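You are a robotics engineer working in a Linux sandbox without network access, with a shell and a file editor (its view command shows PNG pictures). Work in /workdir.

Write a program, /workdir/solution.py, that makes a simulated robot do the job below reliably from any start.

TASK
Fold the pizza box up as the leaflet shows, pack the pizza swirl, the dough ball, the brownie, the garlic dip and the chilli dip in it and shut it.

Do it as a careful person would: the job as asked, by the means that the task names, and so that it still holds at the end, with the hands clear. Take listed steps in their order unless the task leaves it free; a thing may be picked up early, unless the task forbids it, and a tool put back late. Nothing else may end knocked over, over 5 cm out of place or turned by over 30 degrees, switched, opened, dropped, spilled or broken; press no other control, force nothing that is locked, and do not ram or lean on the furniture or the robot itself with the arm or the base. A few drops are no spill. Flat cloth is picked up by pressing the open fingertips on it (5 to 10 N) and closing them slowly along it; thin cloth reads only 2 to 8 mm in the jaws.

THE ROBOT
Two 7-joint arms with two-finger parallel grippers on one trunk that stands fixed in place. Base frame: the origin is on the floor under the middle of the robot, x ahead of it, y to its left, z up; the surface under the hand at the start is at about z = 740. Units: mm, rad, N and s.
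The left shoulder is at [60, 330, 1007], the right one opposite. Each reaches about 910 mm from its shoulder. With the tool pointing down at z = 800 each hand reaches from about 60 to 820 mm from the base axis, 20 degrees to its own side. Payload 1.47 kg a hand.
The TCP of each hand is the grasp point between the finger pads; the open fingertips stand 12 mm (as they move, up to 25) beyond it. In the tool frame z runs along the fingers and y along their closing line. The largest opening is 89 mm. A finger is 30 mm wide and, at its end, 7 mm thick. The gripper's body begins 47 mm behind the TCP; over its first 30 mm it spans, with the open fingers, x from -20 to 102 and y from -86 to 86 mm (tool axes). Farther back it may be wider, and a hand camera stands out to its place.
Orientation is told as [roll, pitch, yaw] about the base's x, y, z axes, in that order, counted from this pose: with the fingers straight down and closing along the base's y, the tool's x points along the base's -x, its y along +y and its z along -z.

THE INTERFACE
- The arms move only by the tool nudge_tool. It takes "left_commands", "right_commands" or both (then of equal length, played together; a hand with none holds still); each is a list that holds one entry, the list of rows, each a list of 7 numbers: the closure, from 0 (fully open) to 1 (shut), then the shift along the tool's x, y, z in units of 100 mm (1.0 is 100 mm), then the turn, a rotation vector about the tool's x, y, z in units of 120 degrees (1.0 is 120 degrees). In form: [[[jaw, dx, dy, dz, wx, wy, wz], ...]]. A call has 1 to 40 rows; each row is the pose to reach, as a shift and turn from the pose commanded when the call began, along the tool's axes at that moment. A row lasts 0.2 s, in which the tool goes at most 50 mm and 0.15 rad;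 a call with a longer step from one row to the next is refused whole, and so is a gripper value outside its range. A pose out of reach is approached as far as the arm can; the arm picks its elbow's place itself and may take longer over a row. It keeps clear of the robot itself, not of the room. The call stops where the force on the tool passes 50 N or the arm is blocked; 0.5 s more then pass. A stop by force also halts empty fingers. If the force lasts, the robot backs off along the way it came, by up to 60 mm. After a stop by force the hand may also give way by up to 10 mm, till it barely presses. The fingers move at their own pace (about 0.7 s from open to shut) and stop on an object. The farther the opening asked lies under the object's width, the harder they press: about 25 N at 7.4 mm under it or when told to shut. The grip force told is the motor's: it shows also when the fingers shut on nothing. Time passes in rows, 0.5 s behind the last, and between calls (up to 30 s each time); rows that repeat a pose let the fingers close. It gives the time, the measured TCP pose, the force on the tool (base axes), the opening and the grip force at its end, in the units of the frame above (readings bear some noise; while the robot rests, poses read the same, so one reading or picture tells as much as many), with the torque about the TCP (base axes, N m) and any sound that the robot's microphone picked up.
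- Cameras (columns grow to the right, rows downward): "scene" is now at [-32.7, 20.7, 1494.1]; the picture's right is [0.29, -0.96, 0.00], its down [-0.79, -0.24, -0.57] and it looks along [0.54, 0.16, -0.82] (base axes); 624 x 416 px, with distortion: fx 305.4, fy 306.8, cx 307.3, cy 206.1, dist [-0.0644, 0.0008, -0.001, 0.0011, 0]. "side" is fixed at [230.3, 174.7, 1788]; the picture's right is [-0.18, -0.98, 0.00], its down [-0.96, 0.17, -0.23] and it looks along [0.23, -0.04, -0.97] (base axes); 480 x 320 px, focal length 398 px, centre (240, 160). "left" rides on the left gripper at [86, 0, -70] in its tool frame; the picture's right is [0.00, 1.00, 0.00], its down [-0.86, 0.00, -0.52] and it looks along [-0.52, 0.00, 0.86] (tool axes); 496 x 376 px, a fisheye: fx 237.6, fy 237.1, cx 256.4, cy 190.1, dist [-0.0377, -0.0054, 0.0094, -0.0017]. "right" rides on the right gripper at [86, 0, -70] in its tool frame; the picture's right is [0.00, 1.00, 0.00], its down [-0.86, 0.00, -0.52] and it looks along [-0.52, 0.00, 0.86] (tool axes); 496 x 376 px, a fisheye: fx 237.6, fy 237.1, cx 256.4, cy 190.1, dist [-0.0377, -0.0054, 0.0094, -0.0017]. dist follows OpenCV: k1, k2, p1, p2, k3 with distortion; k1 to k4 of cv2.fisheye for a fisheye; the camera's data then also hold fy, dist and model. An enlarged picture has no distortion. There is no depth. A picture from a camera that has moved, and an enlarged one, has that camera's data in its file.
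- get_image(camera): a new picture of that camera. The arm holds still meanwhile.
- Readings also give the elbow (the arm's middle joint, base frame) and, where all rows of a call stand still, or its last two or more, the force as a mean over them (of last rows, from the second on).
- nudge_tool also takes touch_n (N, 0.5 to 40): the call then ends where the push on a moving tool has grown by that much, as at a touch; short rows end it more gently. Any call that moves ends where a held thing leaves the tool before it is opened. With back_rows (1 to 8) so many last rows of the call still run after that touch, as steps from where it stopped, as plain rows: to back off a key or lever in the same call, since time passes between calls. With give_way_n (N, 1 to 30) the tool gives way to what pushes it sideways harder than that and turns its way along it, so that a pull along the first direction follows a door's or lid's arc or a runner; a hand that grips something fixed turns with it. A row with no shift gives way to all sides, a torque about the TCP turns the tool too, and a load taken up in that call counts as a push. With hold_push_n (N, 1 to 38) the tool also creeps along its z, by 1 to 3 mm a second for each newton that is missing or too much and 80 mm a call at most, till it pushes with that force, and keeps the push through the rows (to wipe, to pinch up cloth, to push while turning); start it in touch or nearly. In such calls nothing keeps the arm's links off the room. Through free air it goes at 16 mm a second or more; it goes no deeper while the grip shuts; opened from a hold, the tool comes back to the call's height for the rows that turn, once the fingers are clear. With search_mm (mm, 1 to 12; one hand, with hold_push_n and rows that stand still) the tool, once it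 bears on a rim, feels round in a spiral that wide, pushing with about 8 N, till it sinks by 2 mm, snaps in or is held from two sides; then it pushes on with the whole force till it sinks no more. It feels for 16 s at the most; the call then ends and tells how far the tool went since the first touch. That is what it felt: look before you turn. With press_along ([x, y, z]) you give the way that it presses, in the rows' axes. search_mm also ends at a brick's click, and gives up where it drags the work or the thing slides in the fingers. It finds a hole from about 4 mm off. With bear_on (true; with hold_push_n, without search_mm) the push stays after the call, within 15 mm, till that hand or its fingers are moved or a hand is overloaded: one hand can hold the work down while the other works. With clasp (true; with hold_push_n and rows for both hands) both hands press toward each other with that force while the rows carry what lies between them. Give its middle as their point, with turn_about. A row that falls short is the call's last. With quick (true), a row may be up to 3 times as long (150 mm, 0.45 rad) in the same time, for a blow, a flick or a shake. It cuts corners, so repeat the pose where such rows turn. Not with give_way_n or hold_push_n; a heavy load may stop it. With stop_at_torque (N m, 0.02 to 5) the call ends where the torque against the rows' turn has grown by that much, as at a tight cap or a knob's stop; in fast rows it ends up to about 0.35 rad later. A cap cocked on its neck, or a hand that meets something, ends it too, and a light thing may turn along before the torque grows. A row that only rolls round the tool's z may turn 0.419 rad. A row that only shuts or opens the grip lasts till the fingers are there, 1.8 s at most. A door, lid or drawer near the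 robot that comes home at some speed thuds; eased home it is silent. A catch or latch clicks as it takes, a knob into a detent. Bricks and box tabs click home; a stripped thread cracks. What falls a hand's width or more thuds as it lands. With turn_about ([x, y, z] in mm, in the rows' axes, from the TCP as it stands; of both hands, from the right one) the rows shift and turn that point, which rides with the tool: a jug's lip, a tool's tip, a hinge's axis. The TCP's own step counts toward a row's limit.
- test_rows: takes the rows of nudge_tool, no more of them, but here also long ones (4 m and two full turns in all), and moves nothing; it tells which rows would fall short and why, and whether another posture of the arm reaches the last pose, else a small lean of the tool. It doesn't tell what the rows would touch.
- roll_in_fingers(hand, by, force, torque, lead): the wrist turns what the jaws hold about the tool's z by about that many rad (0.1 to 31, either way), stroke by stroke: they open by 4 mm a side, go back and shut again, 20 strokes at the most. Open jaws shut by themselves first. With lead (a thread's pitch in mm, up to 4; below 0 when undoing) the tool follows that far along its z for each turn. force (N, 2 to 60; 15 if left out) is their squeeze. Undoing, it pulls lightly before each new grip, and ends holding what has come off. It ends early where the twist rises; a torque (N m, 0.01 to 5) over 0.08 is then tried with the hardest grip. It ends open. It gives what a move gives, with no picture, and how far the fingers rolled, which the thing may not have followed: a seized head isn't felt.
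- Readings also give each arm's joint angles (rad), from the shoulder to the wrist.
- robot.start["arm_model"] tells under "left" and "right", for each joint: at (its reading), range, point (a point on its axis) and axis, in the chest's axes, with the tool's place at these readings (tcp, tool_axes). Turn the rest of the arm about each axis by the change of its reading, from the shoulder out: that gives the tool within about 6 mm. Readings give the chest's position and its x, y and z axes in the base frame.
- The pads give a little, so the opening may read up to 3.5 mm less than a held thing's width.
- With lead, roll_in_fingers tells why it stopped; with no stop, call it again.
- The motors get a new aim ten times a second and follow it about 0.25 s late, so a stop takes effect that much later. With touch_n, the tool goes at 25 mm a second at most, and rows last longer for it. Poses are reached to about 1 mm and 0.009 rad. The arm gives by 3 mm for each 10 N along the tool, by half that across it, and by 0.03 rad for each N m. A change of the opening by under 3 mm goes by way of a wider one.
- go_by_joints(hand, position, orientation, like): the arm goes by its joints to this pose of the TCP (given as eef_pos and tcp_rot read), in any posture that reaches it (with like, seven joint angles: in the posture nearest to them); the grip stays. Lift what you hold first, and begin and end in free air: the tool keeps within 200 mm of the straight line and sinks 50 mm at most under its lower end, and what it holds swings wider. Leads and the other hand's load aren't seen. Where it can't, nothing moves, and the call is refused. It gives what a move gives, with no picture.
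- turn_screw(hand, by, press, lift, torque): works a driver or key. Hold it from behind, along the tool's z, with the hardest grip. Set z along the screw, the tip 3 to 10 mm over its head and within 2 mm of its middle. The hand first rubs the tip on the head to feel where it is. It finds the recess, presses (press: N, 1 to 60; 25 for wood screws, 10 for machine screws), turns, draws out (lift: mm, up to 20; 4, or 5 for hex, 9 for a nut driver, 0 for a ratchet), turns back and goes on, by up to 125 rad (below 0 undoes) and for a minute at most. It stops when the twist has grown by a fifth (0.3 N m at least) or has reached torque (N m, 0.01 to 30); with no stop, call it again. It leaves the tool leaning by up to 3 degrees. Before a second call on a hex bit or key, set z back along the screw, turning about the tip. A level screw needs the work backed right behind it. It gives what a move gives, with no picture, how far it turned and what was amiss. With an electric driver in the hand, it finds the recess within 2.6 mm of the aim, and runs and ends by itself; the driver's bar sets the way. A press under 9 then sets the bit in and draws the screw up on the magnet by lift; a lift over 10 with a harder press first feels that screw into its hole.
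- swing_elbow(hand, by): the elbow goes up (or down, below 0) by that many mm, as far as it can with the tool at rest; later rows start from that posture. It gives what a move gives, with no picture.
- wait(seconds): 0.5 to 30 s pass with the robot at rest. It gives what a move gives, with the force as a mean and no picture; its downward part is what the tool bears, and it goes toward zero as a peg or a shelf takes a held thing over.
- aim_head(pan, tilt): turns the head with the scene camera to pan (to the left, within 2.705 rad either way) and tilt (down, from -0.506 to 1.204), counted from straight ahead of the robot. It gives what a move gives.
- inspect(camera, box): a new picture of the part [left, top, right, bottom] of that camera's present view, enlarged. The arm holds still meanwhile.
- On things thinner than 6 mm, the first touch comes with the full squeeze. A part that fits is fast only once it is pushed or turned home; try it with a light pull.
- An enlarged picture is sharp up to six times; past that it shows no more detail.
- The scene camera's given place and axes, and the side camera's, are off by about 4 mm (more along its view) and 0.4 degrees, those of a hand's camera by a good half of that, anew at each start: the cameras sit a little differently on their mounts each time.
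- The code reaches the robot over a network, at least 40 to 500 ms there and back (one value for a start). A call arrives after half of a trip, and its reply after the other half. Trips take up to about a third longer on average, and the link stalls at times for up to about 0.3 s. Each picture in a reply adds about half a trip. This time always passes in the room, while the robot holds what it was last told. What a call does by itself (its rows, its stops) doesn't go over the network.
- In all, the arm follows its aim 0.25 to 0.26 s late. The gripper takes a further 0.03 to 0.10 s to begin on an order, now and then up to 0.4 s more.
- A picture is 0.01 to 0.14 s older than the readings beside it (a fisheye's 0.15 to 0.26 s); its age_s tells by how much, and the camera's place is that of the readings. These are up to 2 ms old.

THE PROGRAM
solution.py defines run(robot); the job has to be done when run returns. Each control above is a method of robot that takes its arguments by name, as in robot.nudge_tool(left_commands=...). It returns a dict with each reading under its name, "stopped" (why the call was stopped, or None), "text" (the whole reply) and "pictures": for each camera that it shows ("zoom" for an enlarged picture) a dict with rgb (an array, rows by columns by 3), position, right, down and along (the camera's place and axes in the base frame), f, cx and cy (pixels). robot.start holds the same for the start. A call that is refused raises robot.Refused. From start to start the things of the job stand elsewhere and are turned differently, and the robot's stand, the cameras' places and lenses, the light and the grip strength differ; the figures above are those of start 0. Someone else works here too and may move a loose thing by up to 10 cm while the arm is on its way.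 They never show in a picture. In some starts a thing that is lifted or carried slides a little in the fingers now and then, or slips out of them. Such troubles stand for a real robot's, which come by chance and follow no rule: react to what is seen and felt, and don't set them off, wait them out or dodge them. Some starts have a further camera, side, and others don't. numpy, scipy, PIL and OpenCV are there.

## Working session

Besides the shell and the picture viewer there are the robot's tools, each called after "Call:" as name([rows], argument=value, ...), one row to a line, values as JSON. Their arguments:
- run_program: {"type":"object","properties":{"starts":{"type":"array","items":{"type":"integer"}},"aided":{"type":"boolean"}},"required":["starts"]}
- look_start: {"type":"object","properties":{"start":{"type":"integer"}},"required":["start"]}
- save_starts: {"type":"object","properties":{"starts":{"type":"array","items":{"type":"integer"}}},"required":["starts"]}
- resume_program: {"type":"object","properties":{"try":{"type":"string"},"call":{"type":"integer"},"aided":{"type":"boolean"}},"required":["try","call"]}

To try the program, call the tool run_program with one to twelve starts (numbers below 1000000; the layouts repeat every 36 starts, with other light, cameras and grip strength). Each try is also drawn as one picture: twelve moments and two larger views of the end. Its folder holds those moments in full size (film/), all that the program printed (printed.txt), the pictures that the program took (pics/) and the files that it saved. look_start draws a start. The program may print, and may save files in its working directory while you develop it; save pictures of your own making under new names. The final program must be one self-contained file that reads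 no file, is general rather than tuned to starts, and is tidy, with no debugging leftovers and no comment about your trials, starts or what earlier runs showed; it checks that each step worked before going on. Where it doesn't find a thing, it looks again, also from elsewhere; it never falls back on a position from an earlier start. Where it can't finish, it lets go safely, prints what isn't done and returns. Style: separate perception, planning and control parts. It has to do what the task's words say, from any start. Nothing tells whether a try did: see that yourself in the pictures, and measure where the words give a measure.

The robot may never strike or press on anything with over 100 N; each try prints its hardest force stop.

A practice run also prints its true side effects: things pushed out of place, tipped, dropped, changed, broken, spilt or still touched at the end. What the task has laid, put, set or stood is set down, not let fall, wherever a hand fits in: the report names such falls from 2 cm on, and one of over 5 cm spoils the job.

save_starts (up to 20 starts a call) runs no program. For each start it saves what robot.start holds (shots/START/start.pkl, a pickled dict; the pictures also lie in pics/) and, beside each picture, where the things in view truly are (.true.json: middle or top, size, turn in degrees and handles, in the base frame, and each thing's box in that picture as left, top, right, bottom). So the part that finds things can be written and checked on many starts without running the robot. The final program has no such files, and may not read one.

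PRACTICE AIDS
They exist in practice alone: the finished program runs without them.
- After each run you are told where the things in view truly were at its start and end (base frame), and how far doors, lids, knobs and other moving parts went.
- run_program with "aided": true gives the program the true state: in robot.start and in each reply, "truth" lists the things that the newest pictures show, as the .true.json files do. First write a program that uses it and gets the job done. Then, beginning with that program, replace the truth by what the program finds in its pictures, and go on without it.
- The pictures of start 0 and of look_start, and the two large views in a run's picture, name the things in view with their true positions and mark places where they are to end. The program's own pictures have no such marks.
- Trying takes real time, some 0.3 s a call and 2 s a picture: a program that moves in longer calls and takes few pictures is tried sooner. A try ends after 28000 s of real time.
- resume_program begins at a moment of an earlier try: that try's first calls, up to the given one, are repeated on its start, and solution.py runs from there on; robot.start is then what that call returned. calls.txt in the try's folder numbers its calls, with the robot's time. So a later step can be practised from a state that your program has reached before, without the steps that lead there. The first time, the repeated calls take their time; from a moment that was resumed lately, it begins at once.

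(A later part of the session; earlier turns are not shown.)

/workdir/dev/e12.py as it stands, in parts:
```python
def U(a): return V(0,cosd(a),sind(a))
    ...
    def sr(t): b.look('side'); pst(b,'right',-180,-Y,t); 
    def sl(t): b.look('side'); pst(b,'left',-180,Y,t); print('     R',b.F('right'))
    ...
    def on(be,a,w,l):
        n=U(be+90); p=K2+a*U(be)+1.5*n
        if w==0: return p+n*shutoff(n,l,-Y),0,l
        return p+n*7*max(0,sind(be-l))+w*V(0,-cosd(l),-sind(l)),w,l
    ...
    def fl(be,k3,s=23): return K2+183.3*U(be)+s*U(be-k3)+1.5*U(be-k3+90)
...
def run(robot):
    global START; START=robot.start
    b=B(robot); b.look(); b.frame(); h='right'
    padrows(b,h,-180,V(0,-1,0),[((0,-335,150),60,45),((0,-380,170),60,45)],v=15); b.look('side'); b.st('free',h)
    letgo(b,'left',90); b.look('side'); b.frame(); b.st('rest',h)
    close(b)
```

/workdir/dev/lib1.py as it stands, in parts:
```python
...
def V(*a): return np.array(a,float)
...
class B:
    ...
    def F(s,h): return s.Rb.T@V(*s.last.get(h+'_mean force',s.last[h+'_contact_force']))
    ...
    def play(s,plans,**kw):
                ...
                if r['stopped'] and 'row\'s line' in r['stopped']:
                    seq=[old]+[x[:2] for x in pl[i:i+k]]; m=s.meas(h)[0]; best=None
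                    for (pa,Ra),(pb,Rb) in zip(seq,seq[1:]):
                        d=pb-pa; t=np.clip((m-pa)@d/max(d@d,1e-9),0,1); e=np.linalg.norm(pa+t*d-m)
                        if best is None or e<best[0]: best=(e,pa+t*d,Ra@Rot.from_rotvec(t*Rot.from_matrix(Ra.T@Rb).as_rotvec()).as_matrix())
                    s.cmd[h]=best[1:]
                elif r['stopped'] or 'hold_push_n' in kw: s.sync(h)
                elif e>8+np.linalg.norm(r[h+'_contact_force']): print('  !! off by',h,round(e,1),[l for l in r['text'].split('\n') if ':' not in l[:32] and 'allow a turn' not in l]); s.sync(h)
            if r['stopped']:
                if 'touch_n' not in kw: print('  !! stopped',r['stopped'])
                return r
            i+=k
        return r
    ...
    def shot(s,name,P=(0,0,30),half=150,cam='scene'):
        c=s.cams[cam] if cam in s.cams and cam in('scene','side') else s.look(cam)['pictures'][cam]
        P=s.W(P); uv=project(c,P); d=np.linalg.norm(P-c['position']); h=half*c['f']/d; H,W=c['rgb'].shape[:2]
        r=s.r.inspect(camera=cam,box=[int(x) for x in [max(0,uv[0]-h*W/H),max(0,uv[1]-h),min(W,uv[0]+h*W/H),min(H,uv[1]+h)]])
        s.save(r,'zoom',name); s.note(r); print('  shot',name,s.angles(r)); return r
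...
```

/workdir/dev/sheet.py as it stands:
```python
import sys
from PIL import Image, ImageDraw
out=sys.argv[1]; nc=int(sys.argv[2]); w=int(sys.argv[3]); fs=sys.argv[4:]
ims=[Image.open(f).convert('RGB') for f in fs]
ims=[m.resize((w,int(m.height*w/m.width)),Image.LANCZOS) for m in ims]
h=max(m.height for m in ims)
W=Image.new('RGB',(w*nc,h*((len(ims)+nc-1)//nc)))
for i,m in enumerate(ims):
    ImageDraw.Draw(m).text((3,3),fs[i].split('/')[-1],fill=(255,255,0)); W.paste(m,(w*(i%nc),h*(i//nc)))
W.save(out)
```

```bash
cd /workdir; cat dev/lib3.py dev/lib4.py dev/e12.py
```

```text
GIVE=V(.0011,.0014,.0019,.0015,.001,.001,.01)
def pst(b,h,yaw,d,tag): w=b.last[h+'_width']; b.st(tag+' w%.0f'%w,h,padE(d,yaw,w))
def comp(b,h,off):
    a=Arm(START,h); p,R,ax,pt=a.fk(V(*b.last[h+'_joint angles'])); Jv=b.Rb.T@np.cross(ax,p+R@off-pt).T
    return Jv@np.diag(GIVE)@Jv.T/1000
def press(b,h,F,off=TIP,n=2):
    for i in range(n):
        c=b.cat(h,off)+comp(b,h,off)@(b.F(h)-V(*F)); b.path(h,[(c,None)]*3,off,v=4)
def hold(b,h,x,y,R,F):
    b.go(h,(x,y,12),R,1,v=40)
    b.go(h,(x,y,-3),touch_n=3,v=2); b.st('touch',h)
    F=V(*F); u=-comp(b,h,TIP)@F; u/=np.linalg.norm(u)
    b.play({h:[(*b.cmd[h],1)]*14},hold_push_n=float(min(38,-u@F)),bear_on=True,press_along=[float(x) for x in b.ori(h).T@u]); b.st(f'hold {u*10}',h)
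def letgo(b,h,z=90):
    p=b.at(h); b.sync(h); b.path(h,[(V(p[0],p[1],z),None)],v=25); b.sync(h)
def lift(b,h,yaw,H,d,L,steps,w=40,top=85,M=250,verbose=1):
    H=V(*H); d=V(*d); R=padR(d,8,yaw); E=padE(d,yaw,w)
    b.path(h,[(H+d*(L+12)+Z*top,R,J(w)),(H+d*(L+10)+Z*8,R,J(w))],E,v=30)
    C=comp(b,h,E); b.path(h,[(H+d*(L+8)+Z*.3,R),(H+d*(L+2)+Z*0,R),(H+d*(L-2)+Z*.3-C@(4*d+2*Z),R)]+[(None,R)]*2,E,v=2); b.st('touch',h,E)
    press(b,h,d*steps[0][1]+Z*2,E,1); b.st('edge',h,E); H=H+Z*1.5
    u=lambda a:d*cosd(a)+Z*sind(a); t=lambda a:-d*sind(a)+Z*cosd(a); top=0
    for a,P in steps:
        m=b.at(h,E)-H; c=b.cat(h,E)-H; f=b.F(h); r=np.hypot(m@d,m[2]); a0=np.degrees(np.arctan2(m[2],m@d)); C=comp(b,h,E)
        T=min(M*a/(18*L/53),M)/L if a>top else M/L*max(0,1-(top-a)/33); top=max(a,top)
        assert a<top or f@u(a0)>2,'lost'; side=m-d*(m@d)-Z*m[2]; e0=c-m; e1=e0+C@(f-(P*u(a)-T*t(a)))
        n=int(np.ceil(np.radians(abs(a-a0))*r/5))
        b.path(h,[(H+side+u(a0+(a-a0)*s)*r+e0+(e1-e0)*s,R) for s in list(np.arange(1,n+1)/n)+[1,1]],E,v=8)
        if verbose or a==max(steps)[0]: b.st(f'a{a}',h,E)
    b.go(h,H+u(a)*L+d*20+Z*3,off=E)
LIFT=[(8,11),(16,11),(26,11),(38,10),(52,8),(62,7),(48,4),(34,1)]
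def overfold(b,h,yaw,H,d,L,amax,deep=12,lean=20,n=6,w=40,a0=30):
    rows=lambda pts,**kw:padrows(b,h,yaw,d,pts,**kw); P=lambda a:padpt(H,d,L,a,lean,deep)
    rows([(H+d*(L+9)+Z*5,w,lean),(H+d*(L-4)+Z*5,w,lean)])
    rows([(P(a),w,lean) for a in list(range(a0,amax,10))+[amax]])
    E=padE(d,yaw,w)
    for i in range(n):
        e=P(amax)-b.at(h,padE(d,yaw,b.last[h+'_width'])); e*=min(1,6/np.linalg.norm(e))
        if np.linalg.norm(b.F(h))>18: e*=0
        b.path(h,[(b.cat(h,E)+.8*e,None)]*6,E); pst(b,h,yaw,d,'over')
    rows([(P(a),w,lean) for a in range(amax,69,-10)]+[(H+d*35+Z*45,w,lean),(H+d*35+Z*90,w,15)],v=15); pst(b,h,yaw,d,'rest')
def wall(b,h):
    d=V(S[h],0,0); lift(b,h,-90,d*91.5,d,52.9,LIFT); overfold(b,h,-90,d*91.5,d,53,154)
def sides(b):
    home(b,'right',(-60,-30,170),RS('right'))
    home(b,'left',(150,60,200),padR(V(1,0,0),8,-90))
    b.shot('s0',(0,0,0),150,'side')
    hold(b,'right',-48,0,RS('right',18),(-4,0,27)); b.frame()
    wall(b,'left')
    letgo(b,'right'); turn(b,'right',(-150,0,90),padR(V(-1,0,0),8,-90),0,-90,J(40))
    turn(b,'left',(45,0,90),RS('left',18),-90,-180,1); hold(b,'left',45,0,RS('left',18),(4,0,27)); b.frame()
    wall(b,'right')
    turn(b,'right',(-150,-110,90),RS('right'),-90,0,1)
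    ear(b,'right',-1,-1,155,6)
    letgo(b,'left'); b.go('left',(140,0,85))
    b.go('right',(-10,-30,85),Rx(10)@RS('right')); hold(b,'right',-10,-30,Rx(10)@RS('right'),(0,-3,27)); b.frame()
    ear(b,'left',1,-1,155,5); ear(b,'left',1,1,155,5); ear(b,'left',-1,1,155,5)
    b.shot('s1',(0,0,20),150); b.shot('s0',(0,110,0),90,'side')
GIVE=V(.0008,.0012,.0013,.0008,.0015,.002,.001)
def comp(b,h,off):
    a=Arm(START,h); p,R,ax,pt=a.fk(V(*b.last[h+'_joint angles'])); Jv=b.Rb.T@np.cross(ax,p+R@off-pt).T
    return Jv@np.diag(GIVE)@Jv.T/1000+.2*np.eye(3)
def Fn(b,h): return b.Rb.T@V(*b.last[h+'_contact_force'])
def hold(b,h,x,y,R,F,n=14):
    b.go(h,(x,y,12),R,1,v=40)
    b.go(h,(x,y,-3),touch_n=3,v=2)
    F=V(*F); u=-comp(b,h,TIP)@F; u/=np.linalg.norm(u)
    r=b.play({h:[(*b.cmd[h],1)]*n},hold_push_n=float(min(38,-u@F)),bear_on=True,press_along=[float(x) for x in b.ori(h).T@u]); b.st(f'hold {Fn(b,h)}',h)
def letgo(b,h,z=90):
    u=comp(b,h,TIP)@Fn(b,h)
    b.sync(h); p=b.at(h); b.path(h,[(p+u,None),(p+u+Z*8,None)],v=6); b.st('let',h); b.sync(h); p=b.at(h); b.go(h,(p[0],p[1],z),v=40)
def pin(b,h,yaw,H,d,L,P=13,amax=48,l=6,w=40,top=85):
    H=V(*H); d=V(*d); R=padR(d,l,yaw); E=padE(d,yaw,w); z0=7*sind(l)
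    b.path(h,[(H+d*(L+10)+Z*top,R,J(w)),(H+d*(L+8)+Z*8,R,J(w))],E,v=30)
    C=comp(b,h,E); b.path(h,[(H+d*(L+6)+Z*z0-C@(3*Z),R)]*3,E,v=3); b.st('down',h,E)
    u=-C@d; u[2]=min(u[2],0); u/=np.linalg.norm(u)
    def push(pl,u,F):
        return b.play({h:pl},hold_push_n=float(F),press_along=[float(x) for x in b.ori(h).T@u])
    r=push([(*b.cmd[h],J(w))]*12,u,-u@(P*d+6*Z)); b.st(f'edge {Fn(b,h)}',h,E)
    U=lambda a:d*cosd(a)+Z*sind(a); T=lambda a:-d*sind(a)+Z*cosd(a); p0=b.at(h,E); H=p0-d*L; a0=0
    for a in (8,20,34,amax):
        m=b.at(h,E); rel=m-H; a0=np.degrees(np.arctan2(rel[2],rel@d)); am=(a+a0)/2; C=comp(b,h,E)
        e=C@(Fn(b,h)-(P*U(a)-min(250,14*a)/L*T(a)))
        pl=b.plan(h,[(m+L*(U(a0+(a-a0)*s)-U(a0))+e*s,R) for s in (.25,.5,.75,1)],E); pl+=[pl[-1]]*2
        r=push(pl,-U(am),P); f=Fn(b,h); b.st(f'a{a} P{f@U(a):.1f} T{-f@T(a):.1f}',h,E)
        assert f@U(a)>4,'lost'
    m=b.at(h,E); C=comp(b,h,E); back=C@Fn(b,h); rel=m-H; a0=np.degrees(np.arctan2(rel[2],rel@d))
    b.path(h,[(m+L*(U(a0-20*s)-U(a0))+back*s,R) for s in (.25,.5,.75,1)]+[(m+L*(U(a0-20)-U(a0))+back+d*15,R)],E); b.sync(h); b.st('free',h,E)
def U(a): return V(0,cosd(a),sind(a))
def shutoff(n,l,d):
    "offset of shut tip centre from a plane with outward normal n"
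    back=d*sind(l)+Z*cosd(l); side=d*cosd(l)-Z*sind(l)
    return max(-(k*back@n)+abs(w*side@n) for k,w in ((0,6.5),(8.5,13)))
def close(b):
    Y=V(0,1,0); K1=V(0,-96.5,1.5); K2=V(0,-96.5,54.5)
    R=lambda pts,**kw:padrows(b,'right',-180,-Y,pts,**kw); L=lambda pts,**kw:padrows(b,'left',-180,Y,pts,**kw)
    def sr(t): b.look('side'); pst(b,'right',-180,-Y,t); 
    def sl(t): b.look('side'); pst(b,'left',-180,Y,t); print('     R',b.F('right'))
    L([((0,125,90),0,45),((0,115,38),0,60),((0,102.5,38),0,60)],v=15); sl('block')
    def up(a,l): n=U(270-a); return K1+222*U(180-a)+n*(1.5+shutoff(n,l,-Y)),0,l
    R([((0,-370,110),0,60),((0,-350,70),0,60),up(22,60)],v=20); sr('under')
    R([up(a,60) for a in range(30,91,10)],v=15); sr('90')
    def on(be,a,w,l):
        n=U(be+90); p=K2+a*U(be)+1.5*n
        if w==0: return p+n*shutoff(n,l,-Y),0,l
        return p+n*7*max(0,sind(be-l))+w*V(0,-cosd(l),-sind(l)),w,l
    for q in [(78,162,0,60),(65,150,0,55),(55,140,0,48),(47,128,20,42),(40,105,60,34),(33,82,85,28),(25,70,84,37)]:
        R([on(*q)],v=10); sr(f'be{q[0]}')
    b.shot('s1',(0,0,80),180)
    def fl(be,k3,s=23): return K2+183.3*U(be)+s*U(be-k3)+1.5*U(be-k3+90)
    L([((0,125,38),0,60),((0,140,120),30,50),(fl(25,62)+V(0,12,12),30,50)],v=15); sl('near')
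    for q,l in [((25,70),50),((23,85),50),((21,100),55),((19,112),60),((14,110),60),((10,106),60)]:
        L([(fl(*q),30,l)],v=5)
        e=fl(*q)-b.at('left',padE(Y,-180,b.last['left_width'])); b.path('left',[(b.cat('left')+e,None)]*3); sl(f'tuck{q}')
        if q[0] in(19,10): b.shot(f's2_{q[0]}',(0,50,70),120)
    L([((0,105,70),30,55),((0,110,105),30,40),((0,72,100),0,20)],v=8); sl('off')
    for z in (80,70,62,57,53,50):
        L([((0,72,z),0,20)],v=4); sl('press')
        if b.F('left')[2]>10: break
    L([((0,72,120),0,20),((0,200,150),0,20)],v=20); R([((0,-115,50),89,37),((0,-200,150),89,30)],v=15); sr('free'); b.last=b.r.wait(seconds=20); b.shot('s3',(0,0,50),130)
def run(robot):
    global START; START=robot.start
    b=B(robot); b.look(); b.frame(); h='right'
    padrows(b,h,-180,V(0,-1,0),[((0,-335,150),60,45),((0,-380,170),60,45)],v=15); b.look('side'); b.st('free',h)
    letgo(b,'left',90); b.look('side'); b.frame(); b.st('rest',h)
    close(b)
```

```bash
cd /workdir; python3 dev/sheet.py v.png 2 700 runs/045_start2/s1.png runs/045_start2/s2_19.png runs/045_start2/s2_10.png runs/045_start2/s3.png; cat runs/045_start2/printed.txt; cat dev/e7.py dev/e8.py dev/e9.py
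```

```text
box [453. 155. 740.] 1.0 0
free t=469 r -0.4 -355.9 188.8 F -0.2 -0.2 0.0 | Lbe=90 Ls=89 Rbe=86 Rs=89 f1=90 f2=84 f3=95 k1=29 k3=51 @453,155,741 y1 t0
  !! off by left 12.6 []
let t=471 l 0.2 9.7 9.1 F 0.1 0.6 0.0 |
box [453. 155. 740.] 1.0 0
rest t=472 r -0.2 -355.8 188.8 F -0.8 0.8 0.5 |
block w0 t=475 l 0.2 102.4 38.5 F 0.2 -0.1 -0.1 | Lw=95 Rw=97 k2=-1
     R [0.1 0.1 0.2]
under w0 t=479 r -0.5 -308.2 70.3 F 0.1 0.0 -0.1 |
90 w0 t=484 r 0.1 -101.0 223.9 F 0.3 -0.1 0.0 | k2=6 @453,156,743 t1
be78 w0 t=486 r 0.1 -66.2 214.0 F 0.2 -0.5 0.4 | k2=11 @453,157,741 t0
be65 w0 t=488 r 0.2 -35.1 192.2 F -0.2 -0.6 0.4 | k2=24 @452,157,742
be55 w0 t=489 r 1.0 -18.0 171.4 F -0.0 -0.6 0.5 | k2=34 @452,157,741
be47 w20 t=491 r 0.7 -25.3 137.5 F -0.2 -0.3 1.1 | k1=90 k2=42
be40 w60 t=494 r 0.7 -67.1 90.5 F 0.2 -0.4 1.2 | Lbe=90 Rbe=90 k2=49
be33 w85 t=496 r 0.1 -104.4 61.4 F 0.0 -0.6 1.1 | k2=55 @453,157,741
be25 w85 t=498 r 0.3 -100.8 35.4 F -0.3 -0.4 1.6 | k2=63 k3=50 @453,156,741
  shot s1 Lbe=90 Lw=95 Rbe=90 f1=90 f2=84 f3=95 k1=90 k2=63 k3=50 @453,156,741 y1 t0
near w30 t=501 l 0.4 101.4 131.7 F 0.3 -0.2 -0.0 | Ls=89 Rw=97
     R [-0.  -0.1  0.8]
tuck(25, 70) w30 t=504 l 0.6 86.8 116.8 F -0.1 1.0 1.0 | f3=95 k2=66 k3=64 @453,151,741
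     R [-0.1 -0.8 -0.1]
tuck(23, 85) w30 t=507 l 0.0 84.4 106.4 F 0.2 2.0 0.9 | f1=90 k1=89 k2=68 k3=74 @453,152,742
     R [-0.1 -1.9 -0.2]
tuck(21, 100) w30 t=509 l 0.5 80.5 97.6 F 0.1 2.6 1.0 | Lbe=89 Rbe=89 k1=86 k2=74 k3=84 @453,153,741
     R [-0.3 -2.4 -1. ]
tuck(19, 112) w30 t=512 l 0.1 77.2 91.2 F -0.0 3.4 1.3 | k2=75 k3=93 @453,152,741
     R [-0.6 -3.2 -0.8]
  shot s2_19 Lbe=89 Rbe=89 Rfe=90 f1=90 f2=84 f3=95 k1=86 k2=75 k3=93 @453,152,741 y1 t0
tuck(14, 110) w30 t=515 l 0.3 81.1 75.0 F 0.6 3.1 0.9 | Rfe=90 k2=80 k3=91 y2
     R [-0.4 -2.9 -0.4]
tuck(10, 106) w33 t=518 l 1.0 82.9 67.5 F -5.1 -0.2 25.7 | f2=87 f3=94 y1
     R [ 0.2 -2.6 -1. ]
  shot s2_10 Lbe=89 Rbe=89 Rw=97 f1=90 f2=87 f3=94 k1=86 k2=80 k3=91 @453,152,741 y1 t0
  !! stopped stopped in row 4 (left hand): the held thing left the tool; the commanded pose is now the measured one
off w32 t=520 l 1.4 89.2 70.6 F 0.0 0.2 -1.0 | Rw=97 f1=89 f2=86 f3=93 k3=89 @453,157,741
     R [0.3 1.  0.8]
press w8 t=522 l 5.4 79.1 93.4 F -5.9 7.1 31.1 | f1=90 f2=91 f3=90 @456,155,741
     R [ 0.4 -0.1  0.1]
  !! stopped stopped in row 4 (left hand): the held thing left the tool; the commanded pose is now the measured one
free w89 t=527 r 0.4 -197.0 150.8 F -0.0 0.2 -0.0 | Ls=89 Lw=95 Rs=89 f1=89 f2=90 f3=89 @454,156,741
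  shot s3 Ls=89 Lw=95 Rs=89 Rw=97 f1=89 f2=90 f3=89 k2=80 k3=89 @454,156,741 y1 t0
def chain(f1,f2,f3,s,off=1.5):
    u=lambda a:V(0,cosd(a),sind(a)); A=f1+f2+f3
    return V(0,96.5,1.5)+53*u(f1)+6.8*u(f1+f2)+s*u(A)+off*u(A-90)
def front(b):
    h='left'; yaw=-180; d=V(0,1,0); H=V(0,151,0)
    st=lambda tag:pst(b,h,yaw,d,tag)
    rows=lambda pts,**kw:padrows(b,h,yaw,d,pts,**kw)
    lift(b,h,yaw,H,d,55.7,[(8,11),(16,12),(26,12),(38,11),(48,10),(57,8),(44,4),(30,1)],verbose=0); st('free')
    rows([((0,225,12),40,45),((0,205,7),40,45),((0,190,7),40,45)]); st('under')
    rows([(chain(x,12,22,28),40,45-x/4) for x in range(0,91,10)]); st('f1')
    rows([(chain(x,12,22,28),40,22) for x in range(90,39,-10)]+[((0,190,70),46,25),((0,215,45),46,55)],v=12); st('rest')
def roll(b):
    h='left'; yaw=-180; d=V(0,1,0); X=V(10,0,0)
    st=lambda tag:pst(b,h,yaw,d,tag)
    rows=lambda pts,**kw:padrows(b,h,yaw,d,pts,**kw)
    def pt(f1,f2,f3,s,l,w=None):
        P=chain(f1,f2,f3,s)+X; w=w or (97.5-P[1])/cosd(l)
        return P+w*V(0,cosd(l),-sind(l)),w,l
    rows([pt(f,13,10,31,55,46) for f in (45,60,75,85)]); st('up')
    for i,a in enumerate([(28,17,31,55),(40,19,32,46),(50,20,33,38),(62,21,34,30),(73,22,35,22),(83,25,36,14),(88,32,37,8),(88,47,38,3),(88,62,39,0),(88,77,40,0),(88,92,41,0)]):
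        rows([pt(90,*a)],v=6); st('roll')
        if np.linalg.norm(b.F(h))>30: break
        if i in(0,4,8,10): b.shot(f's1_{i}',(0,100,40),110)
    rows([((10,93.5,14),0,0)],still=5); st('shut'); b.shot('s2',(0,100,40),110)
    for z in (10,6): rows([((10,93.5,z),0,0)],v=2); st('drag')
    b.shot('s3',(0,100,40),110)
def run(robot):
    global START; START=robot.start
    b=B(robot); b.look(); b.frame(); front(b); roll(b)
def run(robot):
    global START; START=robot.start
    b=B(robot); b.look(); b.frame(); h='left'
    padrows(b,'left',-180,V(0,1,0),[((10,98.5,19),11,0)],still=6); pst(b,'left',-180,V(0,1,0),'light')
    R=lambda a:Ry(-a)@Rz(-180)@R0
    b.path(h,[((10+a*.4,93.3,19+a*.3),R(a)) for a in (12,24,36,45)],v=10); b.st('tilt',h)
    def step(z,w,n=2):
        r=b.path(h,[((28,93.3,z),None,J(w))]*n,v=2); b.st('press w%.1f'%r['left_width'],h); c=[l for l in r['text'].split('\n') if 'click' in l]
        if c: print(c)
        return c
    for z in (27,22,17,14,11,8,5):
        if step(z,11) or b.F(h)[2]>27: break
    for w in (7.5,4,0):
        if step(z,w,5): break
    else:
        for z in (z-3,z-6,z-9):
            if step(z,0) or b.F(h)[2]>38: break
    b.path(h,[((29,93.3,32),None,J(30))]*4,v=15); b.st('open','left'); b.last=b.r.wait(seconds=5); b.st('open','left')
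    b.path(h,[((29,93.3,32),None,J(70))]*4,v=15); b.st('open','left')
    b.path(h,[((0,100,90),R(20),J(70)),((0,200,120),R(0),J(70))],v=15); b.st('off','left')
    b.shot('s3',(0,50,30),140); b.shot('s4',(0,100,30),110,'side')
def run(robot):
    global START; START=robot.start
    b=B(robot); b.look(); b.frame(); h='right'
    letgo(b,'left',20); R=Rx(-30)@Rz(-180)@R0
    b.go('left',(0,-245,-3),touch_n=3,v=2); p=b.cat('left')-comp(b,'left',TIP)@V(0,-3,7)
    b.path('left',[(p,None),(p,None),(p+V(0,55,0),None),(p+V(0,55,0),None)],v=8); b.st('drag','left'); b.go('left',(0,-190,20)); b.look(); b.frame()
    hold(b,'left',0,-245,R,(0,0,36)); b.look(); b.frame()
    d=V(0,-1,0); H=V(0,-333,0); turn(b,h,(0,-380,90),padR(d,8,-180),-270,-180,J(40))
    pin(b,h,-180,H,d,44.5); overfold(b,h,-180,H,d,44.5,100,deep=10,n=1,a0=20); b.shot('s2',(0,-230,20),170)
    letgo(b,'left',110); b.look(); b.frame(); R=Rx(-20)@Rz(-180)@R0; b.go('left',(0,10,100),R,v=40); hold(b,'left',0,10,R,(0,0,20),10); b.look(); b.frame()
    rows=lambda pts,**kw:padrows(b,h,-180,d,pts,**kw); st=lambda t:pst(b,h,-180,d,t)
    rows([((0,-375,70),40,25),((0,-368,14),40,25),((0,-350,14),40,25)],v=15); st('under')
    P=lambda a:V(0,-96.5,1.5)+Rx(-a)@V(0,-247,17)
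    for a in (15,30,45,60,75,90,102): rows([(P(x),40,min(45,25+x)) for x in np.linspace(a-12,a,4)],v=15); st(f'k1 {a}')
    b.shot('s3',(0,-100,100),200); b.last=b.r.wait(seconds=5)
    rows([(P(x),40,45) for x in range(100,29,-10)],v=20); st('rest'); b.shot('s4',(0,-100,100),200)
```

View /workdir/v.png

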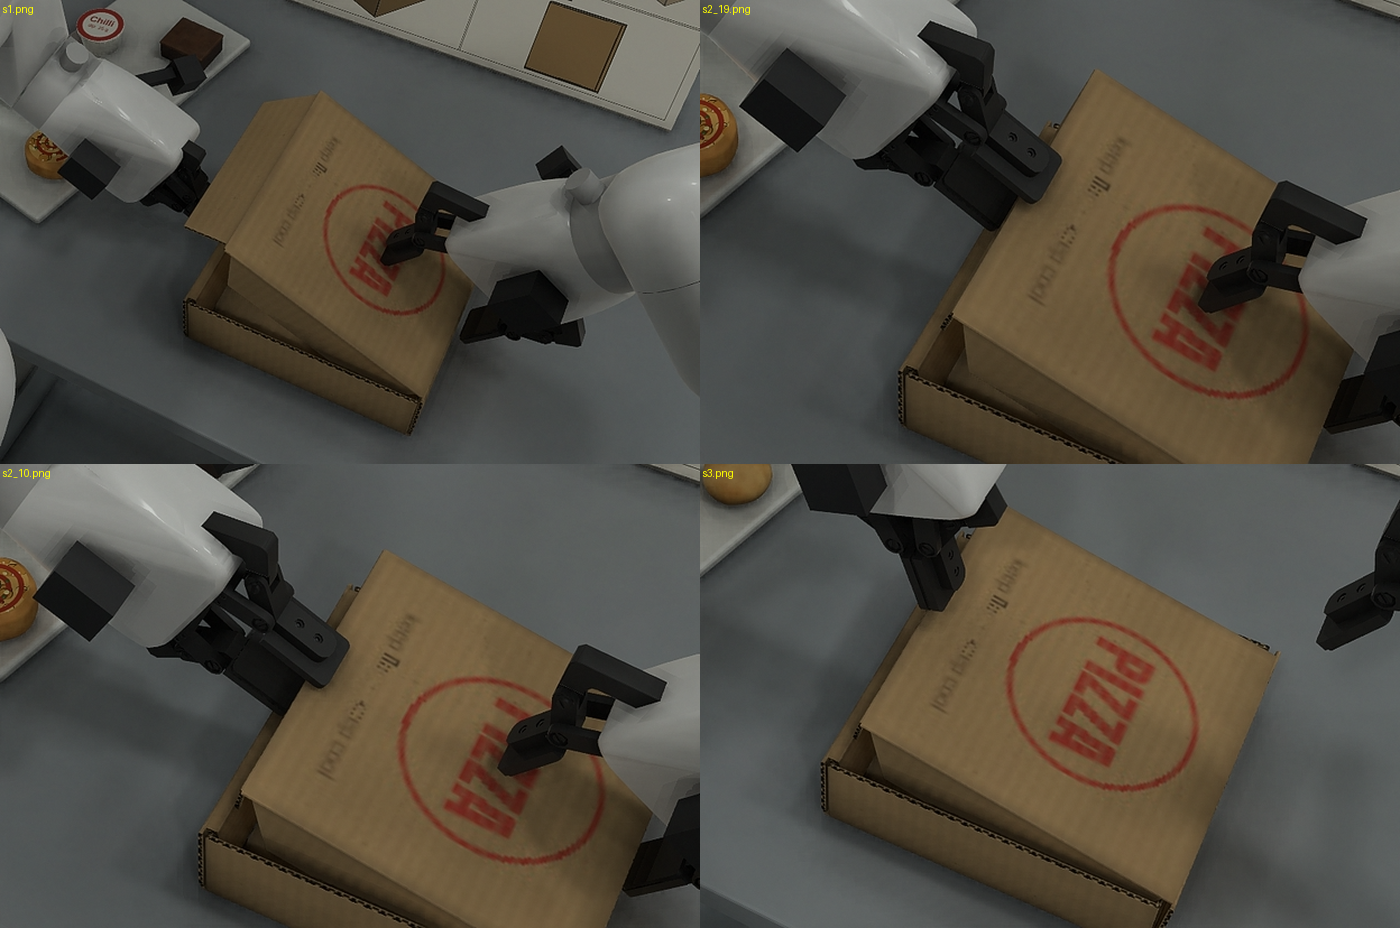

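```bash
cd /workdir; python3 - <<'E'
s=open('dev/lib1.py').read()
s=s.replace("""            if r['stopped']:
                if 'touch_n' not in kw: print('  !! stopped',r['stopped'])
                return r
""","""            if r['stopped'] and 'held thing left' in r['stopped']:
                import re; row=int(re.search(r'row (\\d+)',r['stopped']).group(1)); print('  (spurious)',row,k); i+=max(1,min(row,k)-1) if n-i>1 else 1; continue
            if r['stopped']:
                if 'touch_n' not in kw: print('  !! stopped',r['stopped'])
                return r
""")
open('dev/lib1.py','w').write(s)
s=open('dev/e12.py').read()
a=s.index("    b.shot('s1',(0,0,80),180)"); e=s.index("def run(robot)")
s=s[:a]+'''    def fl(be,k3,s=23): return K2+183.3*U(be)+s*U(be-k3)+1.5*U(be-k3+90)
    L([((0,125,38),0,60),((0,140,120),30,50),(fl(25,62)+V(0,12,12),30,50)],v=15); sl('near')
    for q,l in [((25,70),50),((23,90),50),((21,110),55),((18,124),60),((14,125,21),60),((11,123,20),60)]:
        L([(fl(*q),30,l)],v=5); sl(f'tuck{q}')
        if q[0] in(11,): b.shot(f's2_{q[0]}',(0,50,70),120)
    R([on(18,60,77,40),on(11,50,70,43)],v=6); sr('hold')
    L([((0,105,78),34,55),((0,115,110),34,40),((0,66,110),0,20)],v=8); sl('off')
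    for z in (85,75,65,58,54,50):
        L([((0,66,z),0,20)],v=4); sl('press')
        if b.F('left')[2]>10: break
    R([((0,-115,35),89,43),((0,-200,150),89,30)],v=15);L([((0,66,120),0,20),((0,200,150),0,20)],v=20);  sr('free'); b.last=b.r.wait(seconds=20); b.shot('s3',(0,0,50),130)
    print([(t['name'],t.get('now')) for t in b.last.get('truth',[]) or []]); print({k:v.get('now') for k,v in b.T.items()})
'''+s[e:]
s=s.replace("(25,70,84,37)]","(25,71,83,37)]")
open('dev/e12.py','w').write(s)
E
cat dev/lib1.py dev/lib2.py dev/lib3.py dev/lib4.py dev/e12.py > solution.py
```

```text
(no output)
```

Call:
resume_program(try="044_start2", call=232, aided=true)

```text
start 2: the program ran to its end; ended at 554 s after 62 calls; force stops 0; side effects: none; picture: runs/046_start2/film.png
truly, at the start (base frame, mm): pizza box middle [477.0, 122.0, 741.0], turned -178.0 degrees; pizza swirl middle [456.0, 439.0, 761.0], turned 77.0 degrees; pizza box inside top [477.0, 121.0, 743.0], turned -178.0 degrees; dough ball middle [549.0, 418.0, 764.0], turned 117.0 degrees; brownie middle [642.0, 397.0, 760.0], turned 85.0 degrees; garlic dip middle [519.0, 504.0, 762.0], turned -103.0 degrees; chilli dip middle [613.0, 483.0, 762.0], turned -83.0 degrees; pizza box back wall middle [481.0, -1.0, 741.0], turned to -0.0 degrees (shut 90.0, open 0.0); pizza box right back ear middle [363.0, -4.0, 741.0], turned to 0.0 degrees (shut 90.0, open 0.0); pizza box lid middle [484.0, -119.0, 741.0], turned to 0.0 degrees (shut 90.0, open 0.0); pizza box left back ear middle [599.0, 3.0, 741.0], turned to 0.0 degrees (shut 90.0, open 0.0); pizza box right side middle [359.0, 119.0, 741.0], turned to 0.0 degrees (shut 90.0, open 0.0); pizza box right lid wing middle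 [377.0, -126.0, 741.0], turned to 0.0 degrees (shut 90.0, open 0.0); pizza box left side middle [595.0, 126.0, 741.0], turned to 0.0 degrees (shut 90.0, open 0.0); pizza box left lid wing middle [592.0, -119.0, 741.0], turned to 0.0 degrees (shut 90.0, open 0.0); white serving board middle [558.0, 457.0, 745.0], turned -103.0 degrees
truly, at the end (base frame, mm): pizza box middle [452.0, 156.0, 741.0], turned -179.0 degrees; pizza swirl middle [462.0, 441.0, 761.0], turned 75.0 degrees; pizza box inside top [452.0, 155.0, 743.0], turned -179.0 degrees; dough ball middle [549.0, 418.0, 764.0], turned 117.0 degrees; brownie middle [642.0, 397.0, 760.0], turned 85.0 degrees; garlic dip middle [519.0, 504.0, 762.0], turned -103.0 degrees; chilli dip middle [613.0, 483.0, 762.0], turned -83.0 degrees; pizza box wall top middle [450.0, 250.0, 795.0], turned to 84.2 degrees (shut 90.0, open 0.0); pizza box back wall middle [454.0, 59.0, 768.0], turned to 87.8 degrees (shut 90.0, open 0.0); pizza box front wall middle [450.0, 253.0, 768.0], turned to 89.5 degrees (shut 90.0, open 0.0); pizza box left back ear middle [516.0, 65.0, 768.0], turned to 89.7 degrees (shut 90.0, open 0.0); pizza box right back ear middle [392.0, 62.0, 768.0], turned to 89.7 degrees (shut 90.0, open 0.0); pizza box inner wall middle [450.0, 246.0, 769.0], turned to 95.0 degrees (shut 90.0, open 0.0); pizza box lid flap middle [450.0, 242.0, 766.0], turned to 85.5 degrees (shut 90.0, open 0.0); pizza box left front ear middle [512.0, 251.0, 768.0], turned to 89.6 degrees (shut 90.0, open 0.0); pizza box lid middle [452.0, 149.0, 791.0], turned to 94.3 degrees (shut 90.0, open 0.0)
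truly, parts that move: pizza box back wall turns from 90 (shut) to 0 (open) degrees: -0 at the start, -0 to 90.5 on the way, 87.8 at the end; pizza box right back ear turns from 90 (shut) to 0 (open) degrees: 0 at the start, 0 to 90 on the way, 89.7 at the end; pizza box lid turns from 90 (shut) to 0 (open) degrees: 0 at the start, -1.2 to 94.3 on the way, 94.3 at the end; pizza box left back ear turns from 90 (shut) to 0 (open) degrees: 0 at the start, 0 to 90 on the way, 89.7 at the end; pizza box right side turns from 90 (shut) to 0 (open) degrees: 0 at the start, 0 to 88.9 on the way, 88.9 at the end; pizza box right lid wing turns from 90 (shut) to 0 (open) degrees: 0 at the start, 0 to 97.4 on the way, 96.7 at the end; pizza box left side turns from 90 (shut) to 0 (open) degrees: 0 at the start, 0 to 88.9 on the way, 88.9 at the end; pizza box left lid wing turns from 90 (shut) to 0 (open) degrees: 0 at the start, 0 to 94.9 on the way, 94.5 at the end
2 @453,158,741
     R [-0.  -0.4  1.3]
tuck(25, 70) w30 t=503 l 0.1 87.1 117.4 F 0.6 1.6 0.9 | f3=95 k2=65 k3=67 @453,153,741
     R [-0.5 -1.1 -0.1]
tuck(23, 90) w30 t=504 l -0.2 83.4 106.1 F 0.6 2.6 1.2 | f1=90 k1=89 k2=68 k3=80
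     R [ 0.  -2.6 -0.6]
tuck(21, 110) w30 t=506 l 0.4 77.7 98.2 F 0.3 3.0 1.4 | Rbe=89 k1=86 k2=73 k3=93 @453,154,741
     R [-0.3 -3.5 -0.1]
tuck(18, 124) w30 t=508 l 1.0 74.5 89.0 F -0.2 3.5 1.4 | Lbe=89 Lfe=90 k2=75 k3=103
     R [-0.  -4.  -0.4]
tuck(14, 125, 21) w30 t=509 l -0.1 76.7 78.9 F 0.4 3.2 0.6 | k2=78
     R [-0.5 -3.2 -0.5]
tuck(11, 123, 20) w30 t=511 l 0.1 78.5 71.0 F -0.1 3.0 0.8 | k1=87 k2=80 k3=102
     R [-0.3 -2.8 -0.6]
  shot s2_11 Lbe=89 Lfe=90 Rbe=89 f1=90 f2=84 f3=95 k1=87 k2=80 k3=102 @453,154,741 y1 t0
hold w70 t=513 r 1.2 -99.0 19.5 F 0.7 -2.6 2.3 | k1=86 k3=103 @453,155,741
off w0 t=517 l -0.1 66.1 110.0 F 0.2 0.1 0.1 | Lw=95 k3=92 @452,157,741
     R [-0.1 -0.   2.2]
press w0 t=520 l -0.5 66.0 85.3 F -0.1 -0.3 0.4 | Lfe=90 k1=87 k2=84
     R [0.1 0.2 0. ]
press w0 t=521 l 0.4 66.6 75.4 F 0.2 0.4 0.5 | k2=87 k3=91
     R [ 0.2 -0.2  0.2]
press w0 t=523 l 0.3 66.6 65.1 F 0.1 -0.3 0.4 | Lbe=90 Rbe=90 k1=88 k2=90 k3=89
     R [-0.2 -0.   0.3]
press w0 t=524 l -0.2 66.4 58.5 F -0.0 -0.0 0.7 | k2=92 k3=88
     R [0.1 0.2 0.5]
press w0 t=526 l 0.2 65.4 54.2 F -0.0 -0.0 0.8 | k2=93 k3=86 @452,156,741
     R [-0.1 -0.1  0. ]
press w0 t=527 l 0.3 65.5 50.9 F -1.3 -0.3 4.4 | k2=94
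     R [ 0.4  0.  -0.1]
free w89 t=534 r 0.3 -199.7 149.8 F -0.0 -0.2 0.2 | Rfe=90
  shot s3 Lbe=90 Lfe=90 Rbe=90 f1=90 f2=84 f3=95 k1=88 k2=94 k3=86 @452,156,741 y1 t0
[('pizza box', None), ('pizza swirl', None), ('pizza box inside', None), ('dough ball', None), ('brownie', None), ('garlic dip', None), ('chilli dip', None), ('pizza box wall top', 84.2), ('pizza box back wall', 87.8), ('pizza box front wall', 89.5), ('pizza box left back ear', 89.7), ('pizza box right back ear', 89.7), ('pizza box inner wall', 95.0), ('pizza box lid flap', 85.5), ('pizza box left front ear', 89.6), ('pizza box right front ear', 89.6)]
{'pizza box': None, 'pizza swirl': None, 'inside': None, 'dough ball': None, 'brownie': None, 'garlic dip': None, 'chilli dip': None, 'lid flap': 85.5, 'inner wall': 95.0, 'front wall': 89.5, 'wall top': 84.2, 'left side': 88.9, 'right side': 88.9, 'left front ear': 89.6, 'left back ear': 89.7, 'lid': 94.3, 'right back ear': 89.7, 'right lid wing': 96.7, 'left lid wing': 94.5, 'back wall': 87.8, 'right front ear': 89.6}
```

View /workdir/runs/046_start2/film.png

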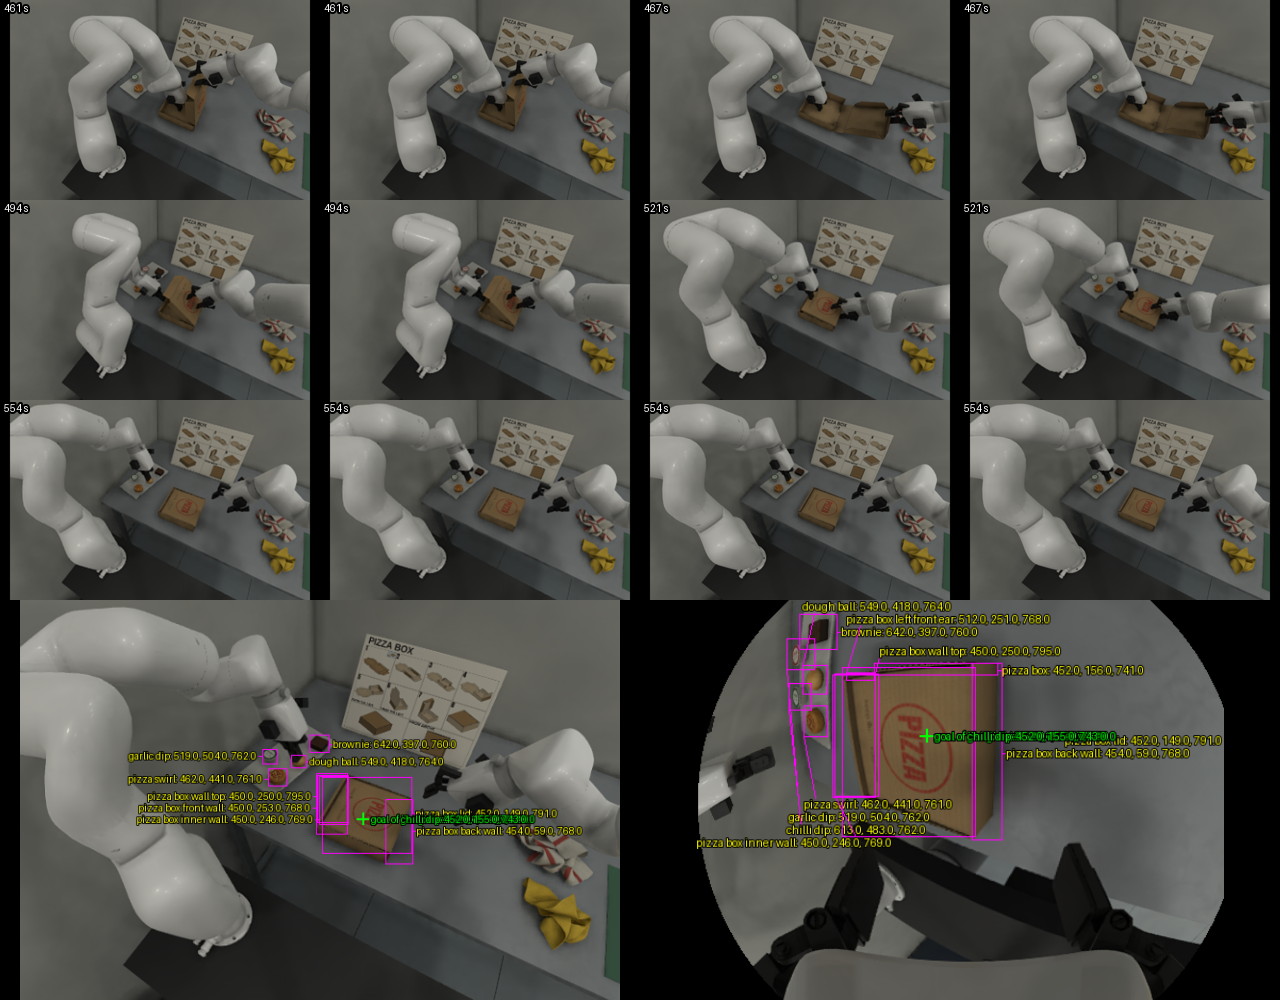

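```bash
cd /workdir; python3 dev/sheet.py v.png 3 624 shots/2/pics/*scene.png shots/10/pics/*scene.png shots/25/pics/*scene.png shots/5/pics/*scene.png shots/16/pics/*scene.png shots/0/pics/*scene.png; ls shots/2/pics; python3 -c "
import pickle;s=pickle.load(open('shots/2/start.pkl','rb'));print(s.keys());print(s['text']);print({k:(v if k!='rgb' else v.shape) for k,v in s['pictures']['scene'].items()})"
```

```text
000_left.json
000_left.png
000_left.true.json
000_right.json
000_right.png
000_right.true.json
000_scene.json
000_scene.png
000_scene.true.json
000_side.json
000_side.png
000_side.true.json
dict_keys(['stopped', 'text', 't', 'left_eef_pos', 'left_tcp_rot', 'left_contact_force', 'left_wrist_torque', 'left_width', 'left_finger_force', 'left_joint angles', 'left_elbow', 'right_eef_pos', 'right_tcp_rot', 'right_contact_force', 'right_wrist_torque', 'right_width', 'right_finger_force', 'right_joint angles', 'right_elbow', 'chest position', 'chest axes', 'head pan, tilt', 'pictures', 'arm_model'])
t: 0.0
left_eef_pos: [377.8, 517.7, 1077.7]
left_tcp_rot: [0.0, 0.0, 0.0]
left_contact_force: [0.1, 0.0, -0.3]
left_wrist_torque: [0.0, 0.01, -0.04]
left_width: 88.7
left_finger_force: 0.0
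left_joint angles: [-1.18, -0.438, 0.511, 2.086, 0.209, 1.447, 2.405]
left_elbow: [51.7, 244.3, 1291.9]
right_eef_pos: [462.7, 9.2, 1067.2]
right_tcp_rot: [0.0, 0.0, 0.0]
right_contact_force: [-0.4, 0.2, 0.1]
right_wrist_torque: [-0.03, -0.03, 0.01]
right_width: 88.8
right_finger_force: 0.1
right_joint angles: [0.527, 0.169, 0.194, 1.55, -0.033, 1.426, -2.419]
right_elbow: [139.6, -271.9, 1288.8]
chest position: [-0.1, -0.2, 1007.0]
chest axes: [[1.0, 0.0004, 0.0], [-0.0004, 1.0, 0.0], [0.0, 0.0, 1.0]]
head pan, tilt: [0.499, 0.937]
{'position': array([ -36.8,   35.5, 1496.3]), 'right': array([ 0.4792, -0.8777,  0.    ]), 'down': array([-0.7069, -0.3859, -0.5927]), 'along': array([ 0.5202,  0.284 , -0.8054]), 'f': 341.1, 'cx': 307.3, 'cy': 206.1, 'fy': 342.7, 'dist': array([-0.0644,  0.0008, -0.001 ,  0.0011,  0.    ]), 'model': 'radial', 'age_s': 0.035, 'rgb': (416, 624, 3)}
```

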